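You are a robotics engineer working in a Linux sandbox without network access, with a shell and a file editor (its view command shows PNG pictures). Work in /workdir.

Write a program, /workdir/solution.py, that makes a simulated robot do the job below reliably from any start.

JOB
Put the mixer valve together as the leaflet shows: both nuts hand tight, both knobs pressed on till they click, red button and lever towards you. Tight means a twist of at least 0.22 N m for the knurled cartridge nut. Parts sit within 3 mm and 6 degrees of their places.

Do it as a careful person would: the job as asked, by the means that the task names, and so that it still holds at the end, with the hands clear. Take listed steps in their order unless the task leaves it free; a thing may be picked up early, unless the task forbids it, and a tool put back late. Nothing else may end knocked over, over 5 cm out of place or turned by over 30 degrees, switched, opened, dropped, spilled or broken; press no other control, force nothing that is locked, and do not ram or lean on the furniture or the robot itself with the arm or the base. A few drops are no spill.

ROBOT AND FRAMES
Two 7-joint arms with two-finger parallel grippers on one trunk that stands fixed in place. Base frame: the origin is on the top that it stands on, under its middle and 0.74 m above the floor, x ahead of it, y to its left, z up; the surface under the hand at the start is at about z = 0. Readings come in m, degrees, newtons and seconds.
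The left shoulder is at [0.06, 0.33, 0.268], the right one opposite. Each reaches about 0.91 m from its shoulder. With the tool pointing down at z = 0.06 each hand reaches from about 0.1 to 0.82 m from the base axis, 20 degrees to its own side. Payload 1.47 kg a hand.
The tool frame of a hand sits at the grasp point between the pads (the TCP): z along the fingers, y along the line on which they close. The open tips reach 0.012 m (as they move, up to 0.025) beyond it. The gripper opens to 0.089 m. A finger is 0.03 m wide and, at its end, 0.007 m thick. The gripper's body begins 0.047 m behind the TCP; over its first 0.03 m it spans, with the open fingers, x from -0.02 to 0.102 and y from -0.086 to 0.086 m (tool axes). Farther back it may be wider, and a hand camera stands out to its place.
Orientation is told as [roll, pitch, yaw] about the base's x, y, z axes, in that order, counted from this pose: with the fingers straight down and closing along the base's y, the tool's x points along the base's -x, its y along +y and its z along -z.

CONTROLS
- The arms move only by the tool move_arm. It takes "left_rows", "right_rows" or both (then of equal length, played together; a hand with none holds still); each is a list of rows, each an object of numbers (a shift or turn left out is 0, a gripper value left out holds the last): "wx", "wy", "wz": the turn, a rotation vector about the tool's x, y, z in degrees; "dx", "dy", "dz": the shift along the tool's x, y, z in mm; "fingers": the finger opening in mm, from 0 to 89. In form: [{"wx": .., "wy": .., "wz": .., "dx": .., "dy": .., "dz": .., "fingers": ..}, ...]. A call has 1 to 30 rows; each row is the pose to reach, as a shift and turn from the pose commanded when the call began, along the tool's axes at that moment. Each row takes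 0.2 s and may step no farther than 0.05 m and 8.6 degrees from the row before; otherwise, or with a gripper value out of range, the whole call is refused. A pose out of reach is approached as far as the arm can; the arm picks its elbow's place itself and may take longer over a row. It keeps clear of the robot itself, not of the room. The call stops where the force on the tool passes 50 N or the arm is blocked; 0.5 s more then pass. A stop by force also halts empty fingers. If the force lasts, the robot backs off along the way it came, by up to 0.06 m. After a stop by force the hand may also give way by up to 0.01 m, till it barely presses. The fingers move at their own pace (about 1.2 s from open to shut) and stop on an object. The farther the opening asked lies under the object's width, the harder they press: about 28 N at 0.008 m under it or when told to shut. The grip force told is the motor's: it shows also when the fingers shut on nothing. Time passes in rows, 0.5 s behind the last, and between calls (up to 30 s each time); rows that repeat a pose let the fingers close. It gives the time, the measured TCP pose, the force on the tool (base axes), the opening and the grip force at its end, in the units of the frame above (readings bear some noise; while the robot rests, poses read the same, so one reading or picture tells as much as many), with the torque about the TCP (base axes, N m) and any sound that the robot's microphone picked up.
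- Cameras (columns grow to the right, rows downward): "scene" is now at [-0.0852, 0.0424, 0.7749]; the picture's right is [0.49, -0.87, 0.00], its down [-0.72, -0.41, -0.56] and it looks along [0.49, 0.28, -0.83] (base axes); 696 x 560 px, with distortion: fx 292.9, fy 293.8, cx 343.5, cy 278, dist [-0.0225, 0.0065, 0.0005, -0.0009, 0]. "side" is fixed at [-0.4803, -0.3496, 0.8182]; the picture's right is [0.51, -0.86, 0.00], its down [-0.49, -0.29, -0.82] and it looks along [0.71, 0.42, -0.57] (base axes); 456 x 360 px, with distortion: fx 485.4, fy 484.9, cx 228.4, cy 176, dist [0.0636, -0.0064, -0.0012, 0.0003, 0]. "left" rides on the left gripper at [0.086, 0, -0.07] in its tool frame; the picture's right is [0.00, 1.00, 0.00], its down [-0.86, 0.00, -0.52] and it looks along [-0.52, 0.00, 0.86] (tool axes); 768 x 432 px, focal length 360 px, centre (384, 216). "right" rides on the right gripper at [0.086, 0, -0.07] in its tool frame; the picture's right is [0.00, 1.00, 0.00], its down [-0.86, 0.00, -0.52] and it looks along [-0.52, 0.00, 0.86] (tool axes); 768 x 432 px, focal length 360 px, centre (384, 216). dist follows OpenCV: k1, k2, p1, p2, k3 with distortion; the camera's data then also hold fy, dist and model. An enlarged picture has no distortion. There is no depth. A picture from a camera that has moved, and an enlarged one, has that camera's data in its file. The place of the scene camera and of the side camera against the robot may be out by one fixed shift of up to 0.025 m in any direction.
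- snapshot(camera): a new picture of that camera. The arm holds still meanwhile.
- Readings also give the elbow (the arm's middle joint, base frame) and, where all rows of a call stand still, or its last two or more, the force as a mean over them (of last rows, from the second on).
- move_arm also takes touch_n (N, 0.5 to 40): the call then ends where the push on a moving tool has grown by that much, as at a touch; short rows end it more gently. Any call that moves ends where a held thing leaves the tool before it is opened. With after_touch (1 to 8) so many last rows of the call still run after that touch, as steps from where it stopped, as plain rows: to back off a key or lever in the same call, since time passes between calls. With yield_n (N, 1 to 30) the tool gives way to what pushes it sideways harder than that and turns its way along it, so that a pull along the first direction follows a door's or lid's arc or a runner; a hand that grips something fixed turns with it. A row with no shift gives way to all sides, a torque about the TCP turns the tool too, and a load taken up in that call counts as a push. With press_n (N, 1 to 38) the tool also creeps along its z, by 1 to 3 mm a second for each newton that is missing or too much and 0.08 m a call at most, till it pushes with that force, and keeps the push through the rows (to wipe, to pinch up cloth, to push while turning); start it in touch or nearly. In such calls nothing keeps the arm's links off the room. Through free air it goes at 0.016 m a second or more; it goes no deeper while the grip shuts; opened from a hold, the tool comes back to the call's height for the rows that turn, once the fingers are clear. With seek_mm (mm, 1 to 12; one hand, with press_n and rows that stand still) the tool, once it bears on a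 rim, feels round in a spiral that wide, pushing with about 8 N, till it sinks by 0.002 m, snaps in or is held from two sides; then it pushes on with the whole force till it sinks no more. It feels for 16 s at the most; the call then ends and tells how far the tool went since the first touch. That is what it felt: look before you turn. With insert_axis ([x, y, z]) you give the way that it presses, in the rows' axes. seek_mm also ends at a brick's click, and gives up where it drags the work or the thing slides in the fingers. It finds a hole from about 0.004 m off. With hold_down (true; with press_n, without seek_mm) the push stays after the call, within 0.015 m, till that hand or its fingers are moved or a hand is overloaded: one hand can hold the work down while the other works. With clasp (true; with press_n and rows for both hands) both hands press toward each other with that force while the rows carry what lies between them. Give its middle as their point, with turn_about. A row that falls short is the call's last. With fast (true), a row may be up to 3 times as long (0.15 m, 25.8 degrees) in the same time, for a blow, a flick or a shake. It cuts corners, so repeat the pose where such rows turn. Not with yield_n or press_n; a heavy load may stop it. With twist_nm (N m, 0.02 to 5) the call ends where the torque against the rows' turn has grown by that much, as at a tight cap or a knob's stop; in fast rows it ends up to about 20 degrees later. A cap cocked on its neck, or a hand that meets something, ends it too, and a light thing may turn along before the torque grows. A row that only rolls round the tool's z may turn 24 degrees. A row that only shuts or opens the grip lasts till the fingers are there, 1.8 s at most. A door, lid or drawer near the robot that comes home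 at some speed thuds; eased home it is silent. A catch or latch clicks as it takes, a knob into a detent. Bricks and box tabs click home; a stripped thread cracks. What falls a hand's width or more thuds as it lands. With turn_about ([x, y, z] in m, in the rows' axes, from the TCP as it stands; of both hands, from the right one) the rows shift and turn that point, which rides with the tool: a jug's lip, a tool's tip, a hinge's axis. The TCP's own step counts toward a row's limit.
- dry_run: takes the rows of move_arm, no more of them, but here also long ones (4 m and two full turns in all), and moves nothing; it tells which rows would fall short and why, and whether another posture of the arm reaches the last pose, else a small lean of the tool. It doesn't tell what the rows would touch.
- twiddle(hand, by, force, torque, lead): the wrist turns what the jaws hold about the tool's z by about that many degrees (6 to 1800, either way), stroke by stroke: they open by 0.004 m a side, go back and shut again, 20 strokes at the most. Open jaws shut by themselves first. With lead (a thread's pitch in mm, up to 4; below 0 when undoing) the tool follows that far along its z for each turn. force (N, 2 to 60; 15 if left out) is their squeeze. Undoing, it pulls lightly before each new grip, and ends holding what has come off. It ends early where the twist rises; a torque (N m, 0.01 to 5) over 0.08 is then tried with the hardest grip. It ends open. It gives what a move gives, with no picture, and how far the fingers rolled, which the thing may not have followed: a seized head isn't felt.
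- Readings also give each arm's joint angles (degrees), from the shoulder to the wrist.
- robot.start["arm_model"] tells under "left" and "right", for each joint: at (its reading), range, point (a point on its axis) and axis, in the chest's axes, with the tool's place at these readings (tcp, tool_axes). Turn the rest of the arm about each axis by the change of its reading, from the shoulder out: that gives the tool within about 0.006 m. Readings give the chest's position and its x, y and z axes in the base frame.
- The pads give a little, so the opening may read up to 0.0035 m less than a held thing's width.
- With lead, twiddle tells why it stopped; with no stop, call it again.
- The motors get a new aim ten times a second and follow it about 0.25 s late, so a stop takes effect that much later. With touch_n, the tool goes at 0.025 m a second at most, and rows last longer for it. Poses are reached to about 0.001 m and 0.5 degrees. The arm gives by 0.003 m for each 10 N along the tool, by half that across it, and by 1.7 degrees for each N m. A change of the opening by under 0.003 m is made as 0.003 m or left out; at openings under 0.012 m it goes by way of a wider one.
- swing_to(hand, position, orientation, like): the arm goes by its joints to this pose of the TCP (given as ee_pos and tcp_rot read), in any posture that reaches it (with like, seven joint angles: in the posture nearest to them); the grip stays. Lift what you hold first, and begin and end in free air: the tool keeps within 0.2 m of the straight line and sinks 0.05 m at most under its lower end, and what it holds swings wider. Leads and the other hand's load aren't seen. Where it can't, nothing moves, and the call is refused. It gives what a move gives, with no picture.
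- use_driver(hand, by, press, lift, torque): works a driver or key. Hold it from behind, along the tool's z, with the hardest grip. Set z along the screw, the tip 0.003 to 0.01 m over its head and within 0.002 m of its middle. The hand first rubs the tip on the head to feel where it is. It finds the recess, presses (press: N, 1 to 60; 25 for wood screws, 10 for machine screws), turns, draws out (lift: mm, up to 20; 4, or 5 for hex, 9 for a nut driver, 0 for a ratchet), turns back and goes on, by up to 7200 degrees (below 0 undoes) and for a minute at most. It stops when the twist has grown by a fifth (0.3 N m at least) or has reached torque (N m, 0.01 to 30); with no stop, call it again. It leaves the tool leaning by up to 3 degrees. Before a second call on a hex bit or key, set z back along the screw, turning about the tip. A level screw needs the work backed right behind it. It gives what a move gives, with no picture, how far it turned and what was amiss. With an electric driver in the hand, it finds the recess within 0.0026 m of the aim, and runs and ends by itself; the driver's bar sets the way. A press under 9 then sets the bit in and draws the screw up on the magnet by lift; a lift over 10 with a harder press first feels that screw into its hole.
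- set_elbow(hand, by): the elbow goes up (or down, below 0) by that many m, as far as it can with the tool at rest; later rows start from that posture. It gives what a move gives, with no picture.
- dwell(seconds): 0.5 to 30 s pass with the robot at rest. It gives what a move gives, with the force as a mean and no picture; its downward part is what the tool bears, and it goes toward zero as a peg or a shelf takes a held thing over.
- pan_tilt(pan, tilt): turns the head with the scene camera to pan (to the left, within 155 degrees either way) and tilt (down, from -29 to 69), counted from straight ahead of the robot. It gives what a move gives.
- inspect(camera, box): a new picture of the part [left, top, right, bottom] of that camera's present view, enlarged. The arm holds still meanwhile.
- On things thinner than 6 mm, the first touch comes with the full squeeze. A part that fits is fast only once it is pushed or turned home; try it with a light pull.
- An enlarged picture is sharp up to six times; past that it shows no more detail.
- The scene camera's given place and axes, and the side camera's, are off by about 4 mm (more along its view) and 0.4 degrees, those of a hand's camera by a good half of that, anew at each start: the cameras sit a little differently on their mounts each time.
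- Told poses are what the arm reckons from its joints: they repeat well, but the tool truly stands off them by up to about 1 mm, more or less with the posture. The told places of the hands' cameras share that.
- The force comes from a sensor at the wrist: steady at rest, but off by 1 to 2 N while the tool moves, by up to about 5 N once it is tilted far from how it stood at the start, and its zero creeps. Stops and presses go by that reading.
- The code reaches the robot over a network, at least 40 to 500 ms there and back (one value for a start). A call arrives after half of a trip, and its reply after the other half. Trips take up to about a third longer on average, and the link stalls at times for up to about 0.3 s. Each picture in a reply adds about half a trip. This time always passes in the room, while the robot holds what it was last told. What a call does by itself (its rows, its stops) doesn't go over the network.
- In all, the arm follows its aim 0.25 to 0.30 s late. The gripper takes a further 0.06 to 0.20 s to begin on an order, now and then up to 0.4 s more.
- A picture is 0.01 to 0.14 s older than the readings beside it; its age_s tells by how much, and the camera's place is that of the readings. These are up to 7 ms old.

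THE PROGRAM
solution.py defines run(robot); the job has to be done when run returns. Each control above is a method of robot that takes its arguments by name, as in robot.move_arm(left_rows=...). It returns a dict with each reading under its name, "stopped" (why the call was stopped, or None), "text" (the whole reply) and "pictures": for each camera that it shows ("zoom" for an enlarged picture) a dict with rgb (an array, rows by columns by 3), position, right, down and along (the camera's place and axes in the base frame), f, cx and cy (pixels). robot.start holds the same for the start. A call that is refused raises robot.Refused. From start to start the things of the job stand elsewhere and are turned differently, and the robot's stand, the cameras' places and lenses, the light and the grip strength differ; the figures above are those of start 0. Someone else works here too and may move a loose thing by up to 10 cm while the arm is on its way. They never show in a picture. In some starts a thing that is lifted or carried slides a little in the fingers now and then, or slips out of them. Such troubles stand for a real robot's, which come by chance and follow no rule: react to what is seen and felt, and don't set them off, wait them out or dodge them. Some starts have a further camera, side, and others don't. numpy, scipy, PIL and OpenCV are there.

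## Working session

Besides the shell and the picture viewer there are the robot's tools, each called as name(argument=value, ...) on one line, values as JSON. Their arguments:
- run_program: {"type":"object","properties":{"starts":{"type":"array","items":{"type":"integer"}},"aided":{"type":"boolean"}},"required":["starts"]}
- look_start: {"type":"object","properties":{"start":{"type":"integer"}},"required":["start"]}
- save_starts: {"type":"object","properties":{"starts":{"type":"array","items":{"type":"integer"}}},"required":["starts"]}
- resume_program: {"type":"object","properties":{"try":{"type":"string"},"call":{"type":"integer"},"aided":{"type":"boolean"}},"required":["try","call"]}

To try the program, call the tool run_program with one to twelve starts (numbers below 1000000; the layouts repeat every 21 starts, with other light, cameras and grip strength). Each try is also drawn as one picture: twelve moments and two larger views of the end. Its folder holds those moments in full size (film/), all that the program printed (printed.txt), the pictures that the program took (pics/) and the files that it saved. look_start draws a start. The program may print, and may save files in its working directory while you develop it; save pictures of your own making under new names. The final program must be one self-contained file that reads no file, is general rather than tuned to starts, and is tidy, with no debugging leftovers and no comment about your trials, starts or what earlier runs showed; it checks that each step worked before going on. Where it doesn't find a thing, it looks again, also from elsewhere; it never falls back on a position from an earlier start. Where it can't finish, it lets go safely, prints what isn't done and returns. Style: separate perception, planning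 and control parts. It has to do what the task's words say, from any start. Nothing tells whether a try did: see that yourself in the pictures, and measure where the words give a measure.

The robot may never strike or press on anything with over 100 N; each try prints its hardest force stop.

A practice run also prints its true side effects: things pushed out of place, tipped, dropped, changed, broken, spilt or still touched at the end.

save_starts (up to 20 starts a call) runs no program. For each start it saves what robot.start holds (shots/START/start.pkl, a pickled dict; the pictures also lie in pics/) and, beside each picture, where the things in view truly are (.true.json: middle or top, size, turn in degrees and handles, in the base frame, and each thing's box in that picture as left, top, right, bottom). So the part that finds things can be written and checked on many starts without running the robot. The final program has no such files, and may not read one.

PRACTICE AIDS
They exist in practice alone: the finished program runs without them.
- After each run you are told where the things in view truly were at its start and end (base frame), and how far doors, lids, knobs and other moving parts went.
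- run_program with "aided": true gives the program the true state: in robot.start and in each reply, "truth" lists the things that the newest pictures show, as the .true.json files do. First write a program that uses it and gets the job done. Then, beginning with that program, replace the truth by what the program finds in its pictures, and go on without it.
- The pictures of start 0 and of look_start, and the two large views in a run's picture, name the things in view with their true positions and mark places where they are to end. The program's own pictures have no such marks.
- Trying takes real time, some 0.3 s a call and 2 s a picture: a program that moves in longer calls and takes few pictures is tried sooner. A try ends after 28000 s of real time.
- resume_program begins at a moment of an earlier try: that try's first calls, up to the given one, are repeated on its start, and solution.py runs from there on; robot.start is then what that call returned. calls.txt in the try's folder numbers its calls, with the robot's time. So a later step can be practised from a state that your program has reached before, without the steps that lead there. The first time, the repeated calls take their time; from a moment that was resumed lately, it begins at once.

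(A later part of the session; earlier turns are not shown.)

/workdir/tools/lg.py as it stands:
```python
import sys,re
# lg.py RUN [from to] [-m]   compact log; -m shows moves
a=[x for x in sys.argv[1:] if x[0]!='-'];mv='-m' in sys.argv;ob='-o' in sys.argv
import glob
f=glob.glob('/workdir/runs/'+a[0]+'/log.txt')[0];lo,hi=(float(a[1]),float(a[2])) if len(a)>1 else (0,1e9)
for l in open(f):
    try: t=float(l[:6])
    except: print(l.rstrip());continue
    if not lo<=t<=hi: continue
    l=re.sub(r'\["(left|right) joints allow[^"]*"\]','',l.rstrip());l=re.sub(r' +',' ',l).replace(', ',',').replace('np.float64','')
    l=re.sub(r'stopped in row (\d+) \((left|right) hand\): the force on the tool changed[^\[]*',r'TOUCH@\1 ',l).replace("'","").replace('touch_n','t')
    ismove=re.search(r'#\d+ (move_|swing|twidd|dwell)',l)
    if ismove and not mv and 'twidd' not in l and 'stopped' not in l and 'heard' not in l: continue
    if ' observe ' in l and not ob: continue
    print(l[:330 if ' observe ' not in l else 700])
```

```bash
cd /workdir; cat src/g_plan.py
```

```text
# =============================================================================
# Planning: ways to hold a part
# =============================================================================

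DETOUR = 70.0  # the cost of setting a part down and taking it anew
MOST_LEAN = 53.0  # of the tool from the vertical
PLATE_WEB = 51.5  # the opening at which fingers in the face plate's holes bear on their rims


@dataclass
class Grips:
    """Tool poses in a part's frame that hold it across one width."""
    poses: np.ndarray
    costs: np.ndarray
    width: float

    def only(self, rows):
        return Grips(self.poses[rows], self.costs[rows], self.width)

    def spun(self, turns):
        return Grips(np.vstack([pose @ self.poses for pose in turns]), np.tile(self.costs, len(turns)), self.width)

    @property
    def openings(self):
        return self.width + SPARE, self.width

    def balls(self, pose):
        """The hand's balls, open and shut, with the part at a pose."""
        return carried(pose @ self.poses, np.vstack([hand_balls(opening) for opening in self.openings]))


def top_grip(kind, spin, along=0.0, rise=0.0, roll=0.0):
    """The tool pose that holds a part from above, in the part's frame."""
    return shift(along, 0, kind.tips + rise) @ turn(x=roll) @ shift(z=finger_reach(kind.width)) @ turn(z=spin) @ DOWN


def top_grips(kind, leaning):
    """The grips in which a part can go onto the valve; there are more for one that leans."""
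    rises, rolls = (0, 2, 4) if leaning else (0,), (0, -6, 6) if leaning and kind is PLATE else (0,)
    choices = np.array(list(itertools.product(kind.spins, kind.alongs, rises, rolls)))
    spin, along, rise, roll = choices.T
    costs = 0.3 * abs(along) + 3 * rise + 3 * abs(roll) + 0.1 * abs(wrap(2 * (spin - kind.spins[0]))) * (kind.turns > 1)
    return Grips(np.array([top_grip(kind, *choice) for choice in choices]), costs, kind.width)


def side_grips(kind, width, bottom, top):
    """Grips across a stretch of a part, from all directions. The longer the pads touch it, the better."""
    tip = finger_reach(width)
    heights = np.arange(bottom - 15.5, top + 16, 1 if kind is PLATE else 2)
    spots = np.array([shift(x, 0, z) for x in range(-20, 21, 4) for z in heights])
    poses = np.vstack([spots @ DOWN @ turn(y=lean) @ shift(z=-tip) for lean in range(-170, 181, 10)])
    line = carried(inv(poses), np.outer(np.arange(bottom + 0.5, top), [0, 0, 1, 0]))
    aside, depth = abs(line[..., 0]), tip - line[..., 2]
    margins = np.clip(np.minimum(14.5 - aside, depth) / 5, 0, 1) * (depth < 30)
    touch = margins.sum(1)
    sound = (touch > 3) & ~((aside < 20) & (depth > 34)).any(1)
    grips = Grips(poses, 3 * np.maximum(14 - touch, 0), width).only(sound)
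    spins = kind.spins if kind is PLATE else range(0, 360, 15)
    return grips.spun([shift(along) @ turn(z=spin) for along in kind.alongs for spin in spins])


def end_grips(kind):
    """Grips between a round part's foot and its top."""
    length = kind.core.high[2]
    poses = [shift(z=length / 2) @ turn(x=side) @ shift(x, 0, depth - finger_reach(length))
             for side in (90, -90) for x in (-9, 0, 9) for depth in (5, 9)]
    return Grips(np.array(poses), np.full(len(poses), 20.0), length).spun([turn(z=s) for s in range(0, 360, 15)])


def hole_grips():
    """Grips on the face plate with a finger in each hole."""
    poses = [shift(z=4) @ turn(x=side) @ shift(z=finger_reach(PLATE_WEB) - depth) @ turn(z=spin) @ DOWN
             for side in (0, 180) for spin in (90, -90) for depth in (2.5, 7)]
    return Grips(np.array(poses), np.tile([30.0, 20.0], 4), PLATE_WEB)


@lru_cache(maxsize=None)
def other_grips(kind):
    """The grips in which a part can only be turned over or moved."""
    return [side_grips(kind, *band) for band in kind.bands] + [hole_grips() if kind is PLATE else end_grips(kind)]


def best_stances(kind, grips, most_lean, margin):
    """For each grip: the direction in the part that points up when it is set down as near upright as may be,
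    and how often it then has to be taken again. It may be let go at half the slant at which it would tip over."""
    backs = -grips.poses[:, :3, 2]
    balls = swollen(grips.balls(shift()), 8)
    ups, takes = np.tile(UP, (len(backs), 1)), np.full(len(backs), np.inf)
    tipping = np.degrees(np.arctan2(kind.core.high[1], kind.core.middle[2]))
    sideways = unit(backs * [1, 1, 0] + [1e-6, 0, 0])
    choices = [(UP, tipping, most_lean, 1), (-UP, tipping * kind.reversible, most_lean, 1 if kind.reversible else 3)]
    if kind is PLATE:  # it is turned over by leaning it on its end, from where it tips onto its back
        choices.append((unit(sideways + UP), 50, most_lean + 30, 1))
    else:
        choices.append((sideways, 90 - tipping, most_lean, 2))
    for rest, limit, lean, count in choices:
        rest = np.broadcast_to(rest, backs.shape)
        toward_hand = unit(backs - (backs * rest).sum(1)[:, None] * rest)
        for slant in np.radians(np.arange(0, min(limit / 2, 25) + 0.1, 2.5)):
            up = unit(np.cos(slant) * rest + np.sin(slant) * toward_hand)
            floor, core_floor = ((up @ body.corners.T).min(1) for body in (kind.body, kind.core))
            hand_floor = ((balls[..., :3] * up[:, None]).sum(-1) - balls[..., 3]).min(1)
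            fits = ((backs * up).sum(1) > np.cos(np.radians(lean))) & (hand_floor > floor + margin)
            fits &= (floor > core_floor - 2.5) & (count < takes)
            ups[fits], takes[fits] = up[fits], count
    return ups, takes


def squared(part):
    """The part's pose; a round one is turned about its axis so that grips line up with the level."""
    axis, body = part.pose[:3, 2], part.kind.body
    if part.kind.turns > 1:
        return part.pose
    axis = -axis if part.kind.reversible and axis[2] < 0 else axis
    tilt = np.degrees(np.arccos(np.clip(axis[2], -1, 1)))
    stance = turn(z=heading(axis)) @ turn(y=tilt) @ turn(z=-15 * round(heading(axis) / 15))
    return shift(*part.middle) @ stance @ shift(*-body.middle)


def usable(part, grips):
    """The grips that come from above, keep off the bench and meet nothing that sticks out of the part."""
    grips = grips.only((part.pose @ grips.poses)[:, 2, 2] < -np.cos(np.radians(MOST_LEAN)))
    grips = grips.only(lowest(swollen(grips.balls(part.pose), 6)) > 1)
    corners = part.kind.body.corners
    x, y, z, _ = np.moveaxis(carried(inv(grips.poses), np.c_[corners, np.zeros(len(corners))]), -1, 0)
    in_the_way = (abs(y) > grips.width / 2 + 0.8) & (abs(x) < 17) & (z < finger_reach(grips.width) + 1.5)
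    return grips if part.kind is PLATE else grips.only(~in_the_way.any(1))


def shortlist(part, grips, things):
    """For each direction of the hand the best grip that keeps clear of things, and the detours that follow it."""
    grips = usable(part, grips)
    grips.costs = grips.costs + 0.4 * np.degrees(np.arccos(np.clip(-(part.pose @ grips.poses)[:, 2, 2], -1, 1)))
    detours = best_stances(part.kind, grips, MOST_LEAN, 1)[1]
    balls = grips.balls(part.pose)
    room = room_round(balls.reshape(-1, 4), things).reshape(balls.shape[:2]).min(1, initial=AMPLE)
    order = np.argsort(grips.costs + 3 * DETOUR * detours + cramped(room))
    order = order[(room[order] > 0.5) & np.isfinite(detours[order])]
    order = order[np.unique(grips.poses[order, :3, :3].round(2) + 0.0, axis=0, return_index=True)[1]]
    return grips.only(order), detours[order]


# =============================================================================
# Planning: grasps, placings and views
# =============================================================================

TWISTS = ((0, 0), (35, 14), (-35, 14), (70, 40), (-70, 40))  # of the upper arm, with their costs
BACK_OFF = 90.0  # from a grasp up to the pose that looks at it
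HOVER = 135.0  # height of a part's foot while it is carried over the valve
AT_HAND = 20.0  # a posture with no joint farther off than this needs no route


@dataclass
class Approach:
    """A straight way for one arm from a pose in free air down to a working pose."""
    arm: object
    high: np.ndarray
    low: np.ndarray
    angles: np.ndarray  # at the high pose
    low_angles: np.ndarray
    cost: float
    width: float = 0.0  # of the part between the pads
    detours: int = 0  # how often the part has to be set down before it can go to its place

    @property
    def at_hand(self):
        return abs(self.angles - self.arm.angles).max() < AT_HAND


def cramped(room):
    return 40 * np.exp(-np.maximum(room, 0) / 8)


def rate(world, arm, lows, highs, costs, openings, without=(), only_best=True):
    """The approach for each pair of poses, or None where there is none (or a better one is known)."""
    kin, gaps = arm.kin, world.clearance(arm, without, column(world.other(arm)))
    tool = np.vstack([hand_balls(opening) for opening in openings])
    found = [None] * len(lows)
    best = np.full(len(lows), np.inf)
    for twist, penalty in TWISTS:
        rows = np.flatnonzero(costs + penalty < (best.min(initial=np.inf) if only_best else best))
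        if not len(rows):
            break
        low = kin.solve(lows[rows], kin.seeds(lows[rows], np.add(PLAIN, [0, 0, twist, 0, 0, 0, 0])))
        rows, low = rows[kin.slack(low) > 5], low[kin.slack(low) > 5]
        high = kin.solve(highs[rows], low)
        sound = (kin.slack(high) > 5) & (abs(high - low).max(1) < 45) & (abs(low[:, 4]) < 100) & ~arm.shuns(high)
        rows, low, high = rows[sound], low[sound], high[sound]
        if not len(rows):
            continue
        far = abs(high - arm.angles).max(1) >= AT_HAND  # from afar the part is less well known: keep a reserve
        slack, room = np.minimum(kin.slack(low), kin.slack(high)), np.full(len(rows), AMPLE)
        for share in (0, 0.15, 0.5, 1):
            balls = swollen(kin.balls(low + share * (high - low), tool), 1 + 2 * far[:, None, None])
            room = np.minimum(room, np.minimum(gaps(balls), lowest(balls[:, balls[0, :, 3] > BULKY])))
        total = (costs[rows] + penalty + cramped(room) + 25 * np.exp((7 - slack) / 8)
                 + 0.06 * norm((high - arm.angles) * JOINT_COSTS, axis=1) + 15 * far + 90 * arm.misgivings(high).sum(1))
        for k in np.flatnonzero((room > 0.5 * far) & (slack > 5 + 2 * far) & (total < best[rows])):
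            row = rows[k]
            best[row], found[row] = total[k], Approach(arm, highs[row], lows[row], high[k], low[k], total[k])
    return found


def cheapest(approaches):
    return min((a for a in approaches if a), key=lambda a: a.cost, default=None)


def rate_on_valve(world, arm, lows, foot, opening, **options):
    """Approaches from above to tool poses at a part whose foot is at a height on the valve."""
    return rate(world, arm, lows, shift(z=HOVER - foot) @ lows, np.zeros(len(lows)), [opening], **options)


def plan_placing(world, arm, kind, hold, seat):
    """The best way to bring a held part, at `hold` in the tool frame, to its seat."""
    spins = range(0, 360, 15) if kind.turns == 1 else [0]
    lows = np.array([seat @ turn(z=spin) @ inv(hold) for spin in spins])
    return cheapest(rate_on_valve(world, arm, lows, seat[2, 3], kind.width + 6))


def plan_fastening(world, part, tool, opening):
    """The best way for either hand to a tool pose on a part, in the valve's frame, turned in any way."""
    turns = np.array([tool @ turn(z=spin) for spin in range(0, 360, 15)])
    return cheapest(approach for arm in world.arms for approach in rate_on_valve(
        world, arm, arm.valve @ turns, part.pose[2, 3], opening, without=[part]))


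def placing_costs(world, arm, kind, grips, seat):
    """What it takes to seat a part in each grip; infinite where it can't be done."""
    if kind.turns == 1:
        placings = [plan_placing(world, arm, kind, inv(top_grip(kind, 0)), seat)] * len(grips.poses)
    else:
        placings = rate_on_valve(world, arm, seat @ grips.poses, seat[2, 3], kind.width + 6, only_best=False)
    return np.array([placing.cost if placing else np.inf for placing in placings])


def looking_poses(part, lows):
    """Poses behind the grasps from which the hand's camera has the whole part in view."""
    highs = lows @ shift(z=-BACK_OFF)
    if part.kind is PLATE:
        highs[:, :3, 3] += highs[:, :3, 0] * ((inv(highs) @ np.r_[part.middle, 1])[:, :1] + 25)
    return highs


def plan_grasp(world, part, seat, without=(), arms=None):
    """The best approach of some arm to a part; with a seat, one that brings it there in the fewest steps."""
    without, arms, kind, found = (part, *without), arms or world.arms, part.kind, []
    part = Part(kind, squared(part))

    def consider(arm, grips, costs, detours):
        lows = part.pose @ grips.poses
        approaches = rate(world, arm, lows, looking_poses(part, lows), grips.costs + costs, grips.openings, without)
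        for approach, count in zip(approaches, detours):
            if approach:
                approach.width, approach.detours = grips.width, int(count)
                found.append(approach)

    grips = usable(part, top_grips(kind, tilt_of(part.pose) > 2))
    for arm in arms if len(grips.poses) else ():
        placing = np.full(len(grips.poses), np.inf) if seat is None else placing_costs(world, arm, kind, grips, seat)
        consider(arm, grips, np.minimum(0.4 * placing, DETOUR), np.isinf(placing))
    if not found or cheapest(found).cost > DETOUR + 30:
        for grips in other_grips(kind):
            grips, detours = shortlist(part, grips, world.things(without))
            for arm in arms:
                consider(arm, grips, DETOUR * (3 * detours - 2), detours)
    return cheapest(found)


def settled(part):
    """A part that was let go on the bench, once it has tipped onto its foot, its side or its top."""
    steady = 180 if part.kind is PLATE else 90
    excess = tilt_of(part.pose) - steady * round(tilt_of(part.pose) / steady)
    pivot = min(apply(part.pose, part.kind.body.corners), key=lambda corner: corner[2])
    pose = shift(*pivot) @ turn(*excess * unit(np.cross(part.pose[:3, 2], UP))) @ shift(*-pivot) @ part.pose
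    return Part(part.kind, shift(z=-Part(part.kind, pose).bottom) @ pose, 1.0)


def room_for(world, part, moves):
    """The room round a part after each of some moves."""
    balls = carried(moves, part_balls(part))
    return room_round(balls.reshape(-1, 4), world.things(), 90).reshape(balls.shape[:2]).min(1)


def free_spots(world, part, shunned):
    """Spots on the bench with room for a part, best first and well apart, each as a pose along the valve."""
    spots = level_grid(world.valve @ shift(y=-110), 330, 210, 20).reshape(-1, 3)
    poses = np.array([shift(*spot) @ turn(z=yaw_of(world.valve)) for spot in spots])
    room = room_for(world, part, poses)
    reach = cdist(spots, [arm.kin.base for arm in world.arms]).min(1)
    costs = -0.6 * room + 0.03 * norm(spots - place(world.valve), axis=1) + 0.3 * np.maximum(360 - reach, 0)
    costs += 0.4 * np.maximum(200 - spots[:, 0], 0)  # beside the trunk the arms are hemmed in
    costs[room < 12] = np.inf
    for point in shunned:
        costs[norm(spots - point * [1, 1, 0], axis=1) < 40 + part.kind.body.size] = np.inf
    while np.isfinite(costs).any():
        best = costs.argmin()
        costs[norm(spots - spots[best], axis=1) < 55] = np.inf
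        yield poses[best]


def plan_set_down(world, arm, shunned):
    """A way to set the held part on a free spot, away from the shunned points, so that it can well be taken again."""
    kind, hold = arm.load.kind, arm.load.pose
    grip = Grips(inv(hold)[None], np.zeros(1), arm.span)
    (up,), (takes,) = best_stances(kind, grip, MOST_LEAN + 5, -1)
    stance = turn(y=-np.degrees(np.arccos(up[2]))) @ turn(z=-heading(up))
    middle = apply(settled(Part(kind, stance)).pose, kind.core.middle)
    stance = shift(*-middle[:2], -Part(kind, stance).bottom) @ stance
    lying, found = settled(Part(kind, stance)), []
    for spot in free_spots(world, lying, shunned):
        turns = np.array(turned(spot, range(0, 360, 30)))
        poses = turns[room_for(world, lying, turns) > 8] @ stance
        facing = 25 * poses[:, :3, 2] @ unit(place(spot) - arm.kin.base)  # the top of a lying part should face the arm
        lows = poses @ inv(hold)
        highs = lows @ shift(z=-BACK_OFF)
        highs[:, 2, 3] = np.maximum(highs[:, 2, 3], lows[:, 2, 3] + 50)
        approach = cheapest(rate(world, arm, lows, highs, facing, grip.openings))
        if approach:
            again = plan_grasp(world, settled(Part(kind, approach.low @ hold)), None)
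            approach.cost = 0.5 * approach.cost + 6 * len(found) + (again.cost if again else 1000)
            found.append(approach)
            if len(found) > 11 or len(found) > 2 and again and again.detours <= max(takes - 1, 1):
                break
    return cheapest(found)


def plan_valve_view(world, arm, wrist):
    """A pose that looks down on the valve, with the wrist near an angle."""
    point = apply(world.valve, [0, 0, 155])
    turns = np.arange(-45, 46, 15)
    facing = heading(point - arm.kin.base) - 180 - arm.kin.side * wrist
    poses = np.array([upright_tool(point, facing + angle) @ shift(15) for angle in turns])
    return cheapest(rate(world, arm, poses, poses, 0.5 * abs(turns), [arm.opening]))


def plan_part_view(world, part, earlier=()):
    """A pose of either hand that looks down on a part, from another side than the earlier eyes."""
    height, aside, yaw = np.array(list(itertools.product((125, 180), (20, 75, 130), range(0, 360, 30)))).T
    poses = np.array([upright_tool(part.middle + h * UP, y) @ shift(x) for h, x, y in zip(height, aside, yaw)])
    points = apply(part.pose, part.kind.body.corners[::8])
    found = []
    for arm in world.arms:
        eyes, fixed = (poses @ arm.mount)[:, :3, 3], column(world.other(arm))
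        hidden = np.array([1 - world.visible(eye, points, fixed).mean() for eye in eyes])
        costs = 0.2 * (height - 125) + 0.2 * aside + 120 * hidden
        for eye in earlier:
            costs += 0.6 * np.maximum(120 - norm(eyes - eye, axis=1), 0)
        found += rate(world, arm, poses, poses, costs, [arm.opening])
    return cheapest(found)


def plan_search_view(world, spots, chances):
    """The pose of either hand from which its camera sees the likeliest spots."""
    likeliest = np.argsort(-chances)[:400]
    spots, chances = spots[likeliest], chances[likeliest] / chances[likeliest].sum()
    best = None
    for arm in world.arms:
        angles = stations(arm.kin, ((230, 300), (420, 260), (600, 240)), (-135, -45, 45, 135))
        balls, fixed = arm.kin.balls(angles, arm.tool_balls()), column(world.other(arm))
        clear = (world.clearance(arm, other_balls=fixed)(balls) > 30) & ~arm.shuns(angles)
        for posture, pose, own in zip(angles[clear], arm.kin.poses(angles[clear]), balls[clear]):
            camera = pose @ arm.mount
            seen = arm.frames(camera, spots) & (norm(spots - place(camera), axis=1) < 500)
            way = 0.0004 * norm((posture - arm.angles) * JOINT_COSTS)
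            if best is None or way - chances[seen].sum() < best.cost:
                seen[seen] = world.visible(place(camera), spots[seen], np.vstack([own, fixed]))
                best = cheapest([best, Approach(arm, pose, pose, posture, posture, way - chances[seen].sum())])
    return best
```

```bash
cd /workdir; cat src/f_world.py src/h_arm.py
```

```text
# =============================================================================
# Planning: what stands in the way
# =============================================================================

AMPLE = 50.0  # wider gaps count as this wide
BULKY = 20.0  # balls wider than this fill the arm and the gripper's body, and only roughly


class World:
    """What is known of the bench, and the arms that work on it."""

    def __init__(self, arms, valve, leaflet, wall):
        self.arms, self.valve, self.leaflet, self.wall = arms, valve, leaflet, wall
        self.loose, self.mounted = [], []

    def other(self, arm):
        return next(a for a in self.arms if a is not arm)

    def trunk(self):
        return [(STAND, shift()), (POLE, POLE_POSE)] + [(ARM_FOOT, shift(*arm.kin.base)) for arm in self.arms]

    def fixtures(self):
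        return [(VALVE, self.valve), (EASEL, self.leaflet), (WALL, self.wall)] + self.trunk()

    def fingers(self):
        return [(fingers_body(round(arm.opening)), arm.pose) for arm in self.arms]

    def screens(self, valve=None):
        """The fingers, the valve and what is mounted on it, perhaps at another reckoning of its pose."""
        valve = self.valve if valve is None else valve
        mounted = [(part.kind.body, valve @ inv(self.valve) @ part.pose) for part in self.mounted]
        return self.fingers() + [(VALVE, valve)] + mounted

    def things(self, without=()):
        parts = [part.shape for part in self.loose + self.mounted if part not in without]
        return self.fixtures() + [(PLATE_REST, self.valve)] + parts

    def clearance(self, arm, without=(), other_balls=None):
        """A function that tells how far each stack of the arm's balls keeps from everything else."""
        things = self.things(without) + [(STAND_GUARD, shift()), (OWN_GUARD, shift(*arm.kin.base)),
                                         (OTHER_GUARD, shift(*self.other(arm).kin.base))]
        others = self.other(arm).balls() if other_balls is None else other_balls

        def gaps(balls):
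            own = ball_gaps(balls[:, WRIST_BALLS], balls[:, SHOULDER_BALLS]) + 12
            moving = balls[:, 2:]
            flat = moving.reshape(-1, 4)
            to_other = (cdist(flat[:, :3], others[:, :3]) - others[:, 3]).min(1) - flat[:, 3]
            return np.minimum(np.minimum(room_round(flat, things), to_other).reshape(moving.shape[:2]).min(1), own)

        return gaps

    def visible(self, eye, points, balls=None):
        """Which points neither the valve, its surroundings nor an arm (given as balls) hides from the eye."""
        things = self.fixtures() + [part.shape for part in self.mounted]
        if balls is None:
            return unhidden(eye, points, things + self.fingers(), np.vstack([arm.balls() for arm in self.arms]))
        return unhidden(eye, points, things, balls)

    def bare(self, eye, points, parts):
        """Which points have no grey thing behind them: leaflet, robot, wall or one of some parts."""
        ground = eye + (points - eye) * (eye[2] - 1) / np.maximum(eye[2] - points[..., 2:], 1)
        things = self.fixtures()[1:] + self.fingers() + [part.shape for part in parts]
        return unhidden(eye, ground, things, np.vstack([arm.balls() for arm in self.arms]))


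def unhidden(eye, points, things, balls):
    flat = points.reshape(-1, 3)
    seen = ~behind_balls(eye, flat, balls)
    for body, pose in things:
        back = inv(pose)
        seen[seen] = ~body.blocks(apply(back, flat[seen]), apply(back, eye))
    return seen.reshape(points.shape[:-1])


def room_round(balls, things, most=AMPLE):
    """The gap between each ball and the nearest thing."""
    gap = np.full(len(balls), float(most))
    for body, pose in things:
        near = np.flatnonzero(norm(balls[:, :3] - apply(pose, body.middle), axis=1) - body.size - balls[:, 3] < gap)
        local = apply(inv(pose), balls[near, :3])
        close = box_distance(local, body.low, body.high) - balls[near, 3] < gap[near]
        if close.any():
            near = near[close]
            gap[near] = np.minimum(gap[near], body.distance(local[close]) - balls[near, 3])
    return gap


def ball_gaps(ones, others):
    """The least gap between two sets of balls, stack by stack."""
    distance = norm(ones[..., :, None, :3] - others[..., None, :, :3], axis=-1)
    return (distance - ones[..., :, None, 3] - others[..., None, :, 3]).min((-1, -2))


def swollen(balls, margin):
    return balls + [0, 0, 0, 1] * (balls[..., 3:] > BULKY) * margin


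def lowest(balls):
    return (balls[..., 2] - balls[..., 3]).min(-1)


def behind_balls(eye, points, balls):
    ways = (points - eye) / norm(points - eye, axis=1)[:, None]
    centres = balls[:, :3] - eye
    tangent = (centres ** 2).sum(1) - balls[:, 3] ** 2
    return (ways @ centres[tangent > 0].T > np.sqrt(tangent[tangent > 0])).any(1)


# =============================================================================
# Planning: routes through free air
# =============================================================================

PLAIN = (0, 0, 0, 130, 0, 45, 0)
DRAWN_IN = ((170, 420), (260, 400), (200, 630))  # radius and height of the tool
STRETCHED = ((300, 220), (420, 220), (430, 420), (600, 280))
CARRY_FLOOR = 60.0  # routes stay above parts that may not have been seen


def stations(kin, rings, wrists):
    """Postures with the tool upright, all round the base, at the given (radius, height) and wrist angles."""
    poses = np.array([upright_tool(kin.base + [radius, 0, height], 180) for radius, height in rings])
    ahead = kin.solve(poses, kin.seeds(poses, PLAIN))
    return np.array([[shoulder, *angles[1:6], wrist] for angles in ahead[kin.slack(ahead) > 3]
                     for shoulder in range(-165, 166, 15) for wrist in wrists])


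def raised(kin, angles):
    """Postures with the tool straight above where it is."""
    poses = np.array([shift(z=rise) for rise in (70, 150, 250)]) @ kin.poses(angles)
    found = kin.solve(poses, [angles] * 3)
    return found[kin.slack(found) > 3]


def between(one, other):
    return np.linspace(one, other, 3 + int(norm((other - one) * JOINT_COSTS) / 2.2))


def plan_route(world, arm, goal, margin, other_balls=None):
    """Postures from the arm's present one to the goal, or None. The margin may shrink toward both ends."""
    kin, tool, gaps = arm.kin, arm.tool_balls(), world.clearance(arm, other_balls=other_balls)

    def room(angles):
        balls = kin.balls(angles, tool)
        return np.minimum(gaps(balls), lowest(balls) - CARRY_FLOOR)

    ends = np.array([arm.angles, goal])
    end_room = room(ends) - 2

    def free(angles):
        away = cdist(angles * JOINT_COSTS, ends * JOINT_COSTS)
        needed = np.minimum((end_room + 0.5 * np.maximum(away - 4, 0)).min(1), margin)
        return (room(angles) >= needed) & ~(arm.shuns(angles) & (away[:, 0] > 24))

    if free(between(*ends)).all():
        return ends
    nodes = np.vstack([raised(kin, ends[0]), raised(kin, ends[1]), stations(kin, DRAWN_IN + STRETCHED, ends[:, 6])])
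    nodes = np.vstack([ends, nodes[free(nodes)]])
    lengths = cdist(nodes * JOINT_COSTS, nodes * JOINT_COSTS)
    lengths = lengths + 25 + lengths ** 2 / 600
    checked = set()
    for _ in range(200):
        total, before = dijkstra(lengths, indices=1, return_predecessors=True)
        if np.isinf(total[0]):
            break
        path = [0]
        while path[-1] != 1:
            path.append(before[path[-1]])
        for edge in set(zip(path, path[1:])) - checked:
            if free(between(*nodes[list(edge)])).all():
                checked.add(edge)
            else:
                lengths[edge] = lengths[edge[::-1]] = np.inf
        if checked.issuperset(zip(path, path[1:])):
            return nodes[path]
    return None


def swings(kin, one, other):
    """The stops on a way between two postures, so that the tool never strays far from a straight line."""
    tools = kin.poses(np.linspace(one, other, 9))[:, :3, 3]
    astray = norm(tools - np.linspace(tools[0], tools[-1], 9), axis=1).max()
    if astray < 120 and tools[:, 2].min() > tools[[0, -1], 2].min() - 25:
        return [other]
    return swings(kin, one, (one + other) / 2) + swings(kin, (one + other) / 2, other)


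def rests(world, arm, merit):
    """The arm's present posture and its drawn-in ones, best first; `merit` judges stacks of its balls."""
    angles = stations(arm.kin, DRAWN_IN, [arm.angles[6]])
    clear = world.clearance(arm)(arm.kin.balls(angles, arm.tool_balls())) > 25
    angles = np.vstack([arm.angles, angles[clear]])
    ways = norm((angles - arm.angles) * JOINT_COSTS, axis=1)
    return angles[np.argsort(0.1 * ways + 10 * (ways > 0) - merit(arm.kin.balls(angles, arm.tool_balls())))]


def plan_travel(world, approach):
    """A route for the other arm to step aside, and one for this arm to the top of an approach; or None."""
    arm, other = approach.arm, world.other(approach.arm)
    work, way = (arm.kin.balls(angles, arm.tool_balls()).reshape(-1, 4) for angles in (
        [approach.angles, approach.low_angles], np.linspace(arm.angles, approach.angles, 8)))

    def merit(balls):
        room = ball_gaps(balls, work)
        return 2 * np.minimum(room, 45) + 0.5 * np.clip(room, 0, 100) + 0.4 * np.clip(ball_gaps(balls, way), -40, 60)

    choices = []
    for rest in rests(world, other, merit):
        if len(choices) < 5 and all(abs(rest - chosen).max() > 35 for chosen in choices):
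            choices.append(rest)
    for margin, rest in itertools.product((25, 10), choices):
        balls = other.kin.balls(rest, other.tool_balls())[0]
        route = plan_route(world, arm, approach.angles, margin, balls) if ball_gaps(balls, work) > 6 else None
        aside = plan_route(world, other, rest, margin) if route is not None else None
        if aside is not None:
            return aside, route
    return None


def column(arm):
    """The balls of an arm that can't be moved out of the way."""
    return np.array([[*arm.kin.base[:2], height, 58] for height in range(200, 560, 60)])
# =============================================================================
# Control: one arm with its camera
# =============================================================================

ROW_KEYS = ("dx", "dy", "dz", "wx", "wy", "wz")


class Setback(Exception):
    """A step went wrong and can be tried again."""


class Slipped(Setback):
    """The held part has left the fingers."""

    def __init__(self, part):
        super().__init__(f"the {part.kind.name} slipped from the fingers")
        self.part = part


class GiveUp(Exception):
    """The job can't be finished."""


def camera_pose(picture):
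    return frame(picture["right"], picture["down"], picture["along"], 1000 * np.array(picture["position"]))


def as_view(picture, wood=None):
    return View(picture["rgb"], camera_pose(picture), picture["f"], (picture["cx"], picture["cy"]), wood)


class Arm:
    def __init__(self, robot, hand):
        self.robot, self.hand = robot, hand
        self.kin = Kinematics(robot.start, hand)
        self.load = None  # the held part, with its pose in the tool frame
        self.span = 0.0  # its width between the pads
        self.valve = None  # the valve's pose as this arm reckons it
        self.shunned = []  # postures that it couldn't get to
        self.clicked = False
        self.read(robot.start)
        self.lens = as_view(robot.start["pictures"][hand])
        self.mount = inv(self.pose) @ self.lens.pose

    # -- state ----------------------------------------------------------------

    def read(self, reply):
        self.pose = shift(*1000 * np.array(reply[f"{self.hand}_ee_pos"]))
        self.pose[:3, :3] = Rotation.from_euler("xyz", reply[f"{self.hand}_tcp_rot"], degrees=True).as_matrix()
        self.pose = self.pose @ DOWN
        self.angles = np.array(reply[f"{self.hand}_joint angles"], float)
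        self.opening = 1000 * reply[f"{self.hand}_width"]
        self.stopped = reply["stopped"] or ""
        self.clicked |= any(sound in str(reply.get("heard")) for sound in ("snap", "click"))
        if self.load and (self.opening < self.span - 5 or "left the tool" in self.stopped):
            part, self.load = self.held(), None
            raise Slipped(part)

    def misgivings(self, angles):
        """How near each posture is to each shunned one, from 0 to 1."""
        return np.exp(-cdist(angles * JOINT_COSTS, np.reshape(self.shunned, (-1, 7)) * JOINT_COSTS) / 40)

    def shuns(self, angles):
        return (self.misgivings(angles)[:, -3:] > 0.75).any(1)

    def tool_balls(self):
        return np.vstack([hand_balls(self.opening)] + ([part_balls(self.load)] if self.load else []))

    def balls(self):
        return self.kin.balls(self.angles, self.tool_balls())[0]

    def held(self):
        """The held part in the base frame."""
        return Part(self.load.kind, self.pose @ self.load.pose)

    # -- camera ---------------------------------------------------------------

    def frames(self, camera, points):
        """Which points the camera would have in its picture from a pose."""
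        return self.lens.covers(self.lens.posed(camera).project(points), 25)

    def look(self, point=None, radius=0.0):
        """A picture of the whole view, or an enlarged one round a point."""
        if point is None:
            picture = self.robot.snapshot(camera=self.hand)["pictures"][self.hand]
        else:
            lens = self.lens.posed(self.pose @ self.mount)
            half = lens.extent * np.clip(radius * lens.density(point) / lens.extent[1], 1 / 12, 1 / 2)
            middle = np.clip(lens.project(point), half, lens.extent - half)
            box = np.round(np.r_[middle - half, middle + half]).astype(int).tolist()
            picture = self.robot.inspect(camera=self.hand, box=box)["pictures"]["zoom"]
        return as_view(picture, self.lens.wood).posed(self.pose @ self.mount)

    # -- motion ---------------------------------------------------------------

    def play(self, rows, **options):
        try:
            self.read(self.robot.move_arm(**{f"{self.hand}_rows": rows}, **options))
        except self.robot.Refused as refusal:
            raise Setback(f"the {self.hand} arm can't make that move: {refusal}")

    def play_poses(self, poses, **options):
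        """Goes through some poses; tells whether it got to the last."""
        self.play([dict(zip(ROW_KEYS, as_six(inv(self.pose) @ pose).tolist())) for pose in poses], **options)
        return self.arrived(poses[-1])

    def arrived(self, pose):
        return not self.stopped and norm(place(self.pose - pose)) < 4

    def glide(self, pose, step=25.0, **options):
        """Goes straight to a pose, `step` mm a row; tells whether it got there."""
        six = as_six(inv(self.pose) @ pose)
        count = int(np.clip(np.ceil(max(norm(six[:3]) / step, norm(six[3:]) / 6)), 1, 30))
        return self.play_poses([self.pose @ nudge(six * k / count) for k in range(1, count + 1)], **options)

    def grip(self, opening):
        self.play([{"fingers": float(opening)}])

    def let_go(self, opening):
        self.load = None
        self.grip(opening)

    def swing(self, angles):
        """Goes to a posture by the joints; where that is refused, as next to the other arm, by short rows."""
        pose = self.kin.poses(angles)[0]
        orientation = Rotation.from_matrix((pose @ inv(DOWN))[:3, :3]).as_euler("xyz", degrees=True)
        try:
            self.read(self.robot.swing_to(hand=self.hand, position=(place(pose) / 1000).tolist(),
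                                          orientation=orientation.tolist(), like=angles.tolist()))
        except self.robot.Refused:
            way = self.kin.poses(np.linspace(self.angles, angles, 3 + int(abs(angles - self.angles).sum() / 4))[1:])
            for first in range(0, len(way), 10):
                if not self.play_poses(way[first:first + 10]):
                    break
        if not self.arrived(pose) or abs(self.angles - angles).max() > 2 * AT_HAND:
            self.shunned.append(angles)
            raise Setback(f"the {self.hand} arm can't go that way")

    def follow(self, route):
        for one, other in zip(route, route[1:]):
            if abs(other - one).max() > 0.2:
                for stop in swings(self.kin, one, other):
                    self.swing(stop)

    def twiddle(self, by, lead, torque):
        """Turns what is between the jaws; tells how far, and whether the twist rose to the torque."""
        reply = self.robot.twiddle(hand=self.hand, by=by, force=25, torque=torque, lead=lead)
        self.read(reply)
        return abs(reply["fingers rolled"]), "rose to the torque" in self.stopped
```

```bash
cd /workdir; python3 tools/lg.py 027_start4 | tail -120 | cut -c1-200
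```

```text
1932.0 #816 fallen 3.6s lever knob 0.79 [75.7,140.1,20.7] y-106.4 t89.8 mid [65.2,156.5,16.9]
1932.0 #817 refind lever knob 0.77 [75.1,140.0,20.7] y-106.5 t89.8 was lever knob 0.79 [75.7,140.1,20.7] y-106.4 t89.8
1932.0 #817 refind lever knob 0.72 [72.3,139.6,22.8] y-109.6 t89.5 was lever knob 0.79 [77.0,138.7,22.8] y-107.3 t89.5
1932.0 #817 TRUE lever knob [([0.065,0.156,0.016],90,-106.0)]
1932.0 #817 plan_grasp 0.6s (right,100.09,detours 1,[63.2,143.9,39.0],lean 20,[96,24,0,119,-24,49,-51])
1952.8 #824 in hand 0.1s lever knob 0.85 change [0.48 0.55 0.3 ] [ 5.12 0.97 -3.58] hold [-3.67 0.59 23.84]
1952.8 #824 plan_set_down 0.3s (right,112.44,detours 0,[511.1,292.5,25.5],lean 49,[59,60,0,70,-74,33,106])
1959.0 #827 in hand 0.1s lever knob 0.86 change [ 0.61 -0.03 0.93] [-5.41 0.95 2.76] hold [-3.06 0.55 24.77]
1965.0 #830 in hand 1.0s lever knob 0.45 change [-14.02 -0.2 -2. ] [-5.62 -6.8 2.08] hold [-17.09 0.36 22.77]
1965.0 #830 plan_set_down 0.3s (right,116.04,detours 0,[460.1,350.5,32.9],lean 58,[68,67,0,61,-80,43,113])
1967.8 #832 in hand 1.0s lever knob 0.69 change [-3.64 0.65 18.7 ] [ 0.39 26.07 -1.88] hold [-20.72 1.01 41.48]
1976.3 #834 let go lever knob 0.00 [470.1,353.1,6.1] y24.1 t17.6 bottom -0.2
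1980.1 #836 plan_part_view 0.2s (left,27.22,detours 0,[491.9,330.5,139.5],lean 0,[0,0,0,133,0,47,-30])
1989.7 #841 fallen 1.1s sleeve 0.18 [364.6,402.2,32.0] y178.6 t26.3 mid [355.7,406.5,52.2]
1989.7 #841 fallen 1.1s sleeve 0.17 [342.2,378.9,27.5] y178.2 t25.7 mid [334.0,384.2,47.7]
1989.7 #841 fallen 0.9s sleeve 0.28 [476.5,352.8,21.1] y-18.8 t90.1 mid [455.3,360.2,21.1]
1989.7 #841 fallen 1.2s sleeve 0.19 [336.8,186.2,27.0] y31.4 t69.4 mid [353.6,198.9,34.9]
1989.7 #841 fallen 0.8s sleeve 0.12 [445.6,290.1,35.5] y-136.4 t97.4 mid [460.4,306.8,32.6]
1989.7 #841 fallen 3.7s lever knob 0.81 [470.8,352.8,0.4] y52.8 t1.1 mid [481.7,344.4,14.7]
1989.7 #842 refind lever knob 0.82 [470.9,352.4,0.0] y53.2 t0.0 was lever knob 0.82 [469.9,352.9,0.0] y53.3 t0.0
1989.7 #842 refind lever knob 0.81 [470.9,352.4,0.0] y53.3 t0.0 was lever knob 1.00 [469.1,352.8,0.0] y23.7 t0.0
1989.7 #842 TRUE lever knob [([0.482,0.344,0.015],0,51.0)]
1989.7 #842 plan_grasp 0.1s (left,26.09,detours 0,[470.9,352.4,34.7],lean 0,[-3,10,0,141,0,28,-25])
2018.7 #850 HEARD thud
2018.7 #850 move_ l (3,{dx: (-11.5),dy: (0.5),dz: (0.3),fingers: 66.2}) -> [195.8,-27.3,196.0] [2.2,-1.4,-22.7] q [68,-14,3,137,-2,58,-131] F [0.2,-0.4,1.7] Mz 0.01 w 66.1 [heard: thud]
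2018.7 #850 DROP [214.88 -30.82 160.64 0.51 2.51 8.36]
2022.0 #852 plan_search 0.1s (right,-0.8,detours 0,[270.0,33.7,260.0],lean 0,[60,-11,0,123,0,68,45])
2026.3 #855 fallen 0.9s sleeve 0.25 [320.8,-79.4,23.9] y1.1 t57.3 mid [339.6,-76.9,36.1]
2026.3 #855 fallen 0.8s sleeve 0.26 [116.5,-516.9,21.0] y153.4 t89.8 mid [96.4,-506.9,21.1]
2026.3 #855 fallen 1.0s sleeve 0.12 [170.0,-133.7,21.1] y-44.6 t90.1 mid [154.0,-117.9,21.1]
2026.3 #855 fallen 1.1s sleeve 0.09 [81.2,-134.5,21.1] y32.6 t90.0 mid [100.2,-122.4,21.1]
2026.3 #855 fallen 1.1s sleeve 0.09 [-5.3,-125.6,22.1] y-3.7 t83.3 mid [9.4,-142.4,24.7]
2026.3 #855 fallen 3.6s lever knob 0.32 [74.2,-501.0,20.7] y140.4 t90.1 mid [81.0,-519.6,20.7]
2026.3 #855 fallen 3.8s lever knob 0.75 [327.4,-75.9,28.8] y-64.8 t179.9 mid [339.7,-70.1,14.4]
2026.3 #855 plan_part_view 0.3s (right,16.44,detours 0,[359.7,-70.1,194.4],lean 0,[41,-12,0,135,0,56,41])
2041.1 #857 fallen 1.1s sleeve 0.09 [194.5,-146.0,21.1] y160.9 t90.0 mid [173.2,-138.5,21.1]
2041.1 #857 fallen 0.8s sleeve 0.20 [322.0,-140.7,31.8] y-113.3 t102.8 mid [327.8,-119.5,26.8]
2041.1 #857 fallen 1.0s sleeve 0.08 [236.5,-119.6,21.1] y30.8 t90.0 mid [254.2,-105.6,21.1]
2041.1 #857 fallen 1.5s sleeve 0.36 [249.2,80.3,21.1] y-133.6 t90.0 mid [265.2,96.2,21.1]
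2041.1 #857 fallen 0.9s sleeve 0.31 [404.1,-125.0,20.9] y142.9 t89.6 mid [386.1,-111.4,21.1]
2041.1 #857 fallen 3.6s lever knob 0.83 [327.8,-74.9,28.7] y-61.0 t179.7 mid [339.7,-68.3,14.3]
2041.1 #858 refind lever knob 0.84 [328.0,-75.2,29.1] y-60.7 t179.7 was lever knob 0.83 [327.8,-74.9,28.7] y-61.0 t179.7
2041.1 #858 refind lever knob 0.83 [328.0,-75.2,29.0] y-60.8 t179.9 was lever knob 0.75 [327.4,-75.9,28.8] y-64.8 t179.9
2041.1 #858 TRUE lever knob [([0.34,-0.068,0.015],180,-60.0)]
2041.1 #858 plan_grasp 2.6s (right,307.0,detours 2,[326.0,-78.5,36.9],lean 20,[46,14,0,133,-6,52,-9])
2056.5 #861 fallen 0.9s sleeve 0.29 [323.2,-84.1,18.0] y61.8 t58.7 mid [332.9,-67.4,29.7]
2056.5 #861 fallen 1.1s sleeve 0.11 [188.4,-94.2,18.3] y-29.9 t60.0 mid [205.8,-103.0,29.5]
2056.5 #861 fallen 0.9s sleeve 0.14 [293.4,-86.4,14.2] y-175.5 t43.5 mid [280.1,-94.4,30.5]
2056.5 #861 fallen 1.5s sleeve 0.30 [275.1,55.1,24.7] y-60.0 t67.9 mid [284.9,36.7,33.2]
2056.5 #861 fallen 1.0s sleeve 0.14 [310.7,-106.3,16.3] y-123.8 t42.1 mid [298.7,-115.4,33.0]
2056.5 #861 fallen 3.7s lever knob 0.78 [327.6,-75.5,28.5] y-61.8 t179.5 mid [339.6,-69.0,14.1]
2056.5 #862 refind lever knob 0.80 [327.7,-74.4,29.2] y-61.5 t179.5 was lever knob 0.78 [327.6,-75.5,28.5] y-61.8 t179.5
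2056.5 #862 refind lever knob 0.81 [327.7,-74.4,29.1] y-62.1 t179.7 was lever knob 0.84 [328.0,-75.2,29.1] y-60.7 t179.7
2056.5 #862 TRUE lever knob [([0.34,-0.068,0.015],180,-60.0)]
2056.5 #862 plan_grasp 2.6s (right,290.18,detours 2,[325.6,-77.7,36.9],lean 20,[46,14,0,132,-5,53,-8])
2080.0 #869 in hand 0.1s lever knob 0.8 change [-0.92 0.25 0.79] [-0.05 0.09 -0.66] hold [5.92 0.15 6.08]
2080.0 #869 plan_set_down 1.8s (right,129.76,detours 0,[501.0,308.1,25.7],lean 55,[46,66,0,61,75,46,-112])
2086.7 #872 in hand 0.1s lever knob 0.82 change [-0.03 0.05 -0.02] [ 0.01 0.24 -0.21] hold [5.89 0.2 6.06]
2094.2 #874 let go lever knob 0.00 [498.9,316.3,27.7] y6.2 t105.1 bottom 0.6
2098.0 #876 plan_part_view 0.3s (left,25.8,detours 0,[493.2,308.5,157.5],lean 0,[3,-2,0,131,0,51,-117])
2106.2 #881 fallen 0.9s sleeve 0.26 [519.8,337.8,18.6] y-60.0 t61.6 mid [522.8,318.2,29.3]
2106.2 #881 fallen 1.1s sleeve 0.18 [630.3,485.9,10.2] y60.0 t28.8 mid [634.9,495.7,29.9]
2106.2 #881 fallen 0.9s sleeve 0.07 [409.6,361.4,23.4] y-149.8 t58.9 mid [392.2,353.2,35.0]
2106.2 #881 fallen 0.9s sleeve 0.15 [415.9,257.1,21.1] y60.6 t90.0 mid [426.9,276.7,21.1]
2106.2 #881 fallen 1.0s sleeve 0.09 [397.9,465.4,22.7] y-120.3 t62.3 mid [395.0,445.7,33.2]
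2106.2 #881 fallen 3.9s lever knob 0.72 [531.1,314.7,20.5] y-168.2 t89.5 mid [533.9,330.2,8.5]
2106.2 #882 refind lever knob 0.04 [495.9,313.4,20.7] y6.0 t90.0 was lever knob 1.00 [500.5,310.2,20.7] y14.3 t90.0
2106.2 #882 TRUE lever knob [([0.541,0.332,0.016],90,-168.0)]
2106.2 #882 plan_part_view 0.3s (left,5.06,detours 0,[523.9,312.9,133.5],lean 0,[2,6,0,126,0,48,-118])
2117.0 #884 fallen 0.9s sleeve 0.36 [553.2,319.6,16.7] y180.0 t59.6 mid [533.8,319.3,28.0]
2117.0 #884 fallen 1.1s sleeve 0.09 [671.1,451.3,21.1] y127.1 t89.8 mid [657.6,469.3,21.2]
2117.0 #884 fallen 0.8s sleeve 0.07 [422.2,338.5,40.0] y-90.0 t58.9 mid [422.0,319.2,51.6]
2117.0 #884 fallen 0.9s sleeve 0.13 [433.5,268.6,40.9] y60.4 t89.3 mid [444.2,288.4,41.1]
2117.0 #884 fallen 0.9s sleeve 0.06 [370.5,455.9,21.2] y-92.6 t90.1 mid [371.5,478.4,21.1]
2117.0 #884 fallen 3.8s lever knob 0.78 [531.4,314.6,20.5] y-168.7 t89.6 mid [540.4,331.4,15.1]
2117.0 #885 refind lever knob 0.82 [530.6,313.7,22.9] y-168.9 t89.6 was lever knob 0.78 [531.4,314.6,20.5] y-168.7 t89.6
2117.0 #885 refind lever knob 0.81 [531.4,315.0,20.1] y-168.4 t89.5 was lever knob 0.72 [531.1,314.7,20.5] y-168.2 t89.5
2117.0 #885 TRUE lever knob [([0.541,0.332,0.016],90,-168.0)]
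2117.0 #885 plan_grasp 0.6s (left,98.0,detours 1,[528.4,338.3,41.1],lean 22,[-9,22,0,121,28,48,74])
2133.4 #888 fallen 0.9s sleeve 0.28 [529.4,316.6,18.4] y88.8 t60.5 mid [527.2,336.0,29.4]
2133.4 #888 fallen 0.9s sleeve 0.24 [552.3,344.1,16.7] y150.3 t45.1 mid [537.4,349.7,32.6]
2133.4 #888 fallen 0.9s sleeve 0.10 [428.1,370.7,18.8] y30.2 t63.0 mid [446.1,379.6,29.0]
2133.4 #888 fallen 0.9s sleeve 0.18 [371.6,279.6,27.2] y-31.4 t57.1 mid [385.0,266.2,39.4]
2133.4 #888 fallen 0.9s sleeve 0.10 [460.5,293.2,21.4] y88.2 t64.6 mid [456.2,313.0,31.1]
2133.4 #888 fallen 3.9s lever knob 0.76 [530.9,314.7,20.7] y-169.0 t89.6 mid [540.5,331.6,16.9]
2133.4 #889 refind lever knob 0.78 [530.8,314.5,20.7] y-169.6 t89.6 was lever knob 0.76 [530.9,314.7,20.7] y-169.0 t89.6
2133.4 #889 refind lever knob 0.76 [530.4,316.5,22.9] y-169.5 t89.6 was lever knob 0.82 [530.6,313.7,22.9] y-168.9 t89.6
2133.4 #889 TRUE lever knob [([0.541,0.332,0.016],90,-168.0)]
2133.4 #889 plan_grasp 0.5s (left,79.73,detours 1,[526.8,336.7,39.1],lean 20,[-7,19,0,128,33,38,68])
2153.8 #896 in hand 0.2s lever knob 0.69 change [-0.27 0.21 -1.35] [ 0.38 -2.45 -0.51] hold [-14.67 0.11 26.84]
2153.8 #896 plan_set_down 0.3s (left,106.96,detours 0,[514.9,323.4,32.1],lean 58,[-20,41,0,103,44,81,-151])
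2153.8 #897 REFUSED swing_to it found no way there; nothing moved
2179.6 #908 in hand 0.2s lever knob 0.82 change [-1.81 -0.13 -0.35] [ 1.26 -2.52 -0.2 ] hold [-16.48 -0.02 26.49]
2187.1 #910 let go lever knob 0.00 [511.5,308.8,5.9] y-88.7 t14.8 bottom 0.6
2190.8 #912 plan_part_view 0.3s (left,24.13,detours 0,[498.2,289.3,139.5],lean 0,[5,1,0,131,0,48,-85])
2194.1 #915 fallen 1.0s sleeve 0.07 [403.8,363.2,12.8] y-61.1 t38.6 mid [416.7,357.6,30.4]
2194.1 #915 fallen 1.0s sleeve 0.07 [343.3,396.0,26.0] y3.0 t46.1 mid [357.8,403.2,41.6]
2194.1 #915 fallen 0.8s sleeve 0.12 [462.2,263.0,16.4] y-91.8 t50.9 mid [454.1,247.5,30.6]
2194.1 #915 fallen 0.9s sleeve 0.34 [508.8,283.3,21.3] y-91.4 t90.3 mid [510.0,305.8,21.2]
2194.1 #915 fallen 0.8s sleeve 0.30 [480.5,291.4,29.3] y-2.0 t52.5 mid [498.2,289.6,43.0]
2194.1 #915 fallen 3.6s lever knob 0.84 [509.9,308.5,-0.0] y-77.3 t0.3 mid [496.8,305.5,14.5]
2194.1 #916 refind lever knob 0.87 [510.1,308.6,0.0] y-79.2 t0.0 was lever knob 0.75 [510.0,308.1,-0.0] y-79.2 t0.0
2194.1 #916 refind lever knob 0.87 [510.1,308.6,0.0] y-79.3 t0.0 was lever knob 1.00 [511.7,309.5,0.0] y-89.3 t0.0
2194.1 #916 TRUE lever knob [([0.497,0.306,0.015],0,-79.0)]
2194.1 #916 plan_grasp 0.1s (left,28.97,detours 0,[510.1,308.6,34.7],lean 0,[3,16,0,133,0,31,13])
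2207.6 #919 fallen 0.9s sleeve 0.31 [477.3,300.5,18.2] y31.8 t70.4 mid [497.8,305.7,25.7]
2207.6 #919 fallen 1.0s sleeve 0.11 [420.7,391.9,17.9] y-61.3 t58.3 mid [427.7,374.1,29.8]
2207.6 #919 fallen 0.8s sleeve 0.09 [440.3,493.7,19.7] y-90.8 t63.4 mid [441.8,473.6,29.8]
2207.6 #919 fallen 0.8s sleeve 0.10 [529.3,412.0,21.1] y12.9 t90.0 mid [551.2,417.0,21.1]
2207.6 #919 fallen 1.0s sleeve 0.07 [449.5,402.9,39.0] y-60.1 t59.2 mid [461.4,387.6,50.5]
2207.6 #919 fallen 3.5s lever knob 0.84 [510.3,309.1,-0.2] y-80.5 t0.4 mid [497.0,306.8,14.4]
2207.6 #920 refind lever knob 0.85 [510.6,309.1,0.0] y-78.4 t0.0 was lever knob 0.75 [510.4,308.7,-0.0] y-79.2 t0.0
2207.6 #920 refind lever knob 0.85 [510.6,309.1,0.0] y-78.4 t0.0 was lever knob 0.87 [510.1,308.6,0.0] y-79.3 t0.0
2207.6 #920 TRUE lever knob [([0.497,0.306,0.015],0,-79.0)]
2207.6 #920 plan_grasp 0.1s (left,12.05,detours 0,[510.6,309.1,34.7],lean 0,[3,16,0,133,0,31,14])
2229.3 #928 in hand 0.1s lever knob 0.86 change [-0.98 -0.06 0.26] [ 0.09 -0.89 0.12] hold [-0.47 0.02 34.66]
2235.1 #931 let go lever knob 0.00 [330.9,76.0,94.8] y-135.0 t0.4 bottom 94.7
2237.7 #934 on seat lever knob 0.92 [ 0.26 0.89 -1.2 -0.02 -0.16 -0.46]
2237.7 #934 plan_part_view 0.3s (left,13.59,detours 0,[338.7,76.2,236.0],lean 0,[42,-18,0,134,0,64,12])
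2239.3 #936 on seat lever knob 0.89 [-0.33 0.55 -1.75 0.03 -0.03 0.54]
```

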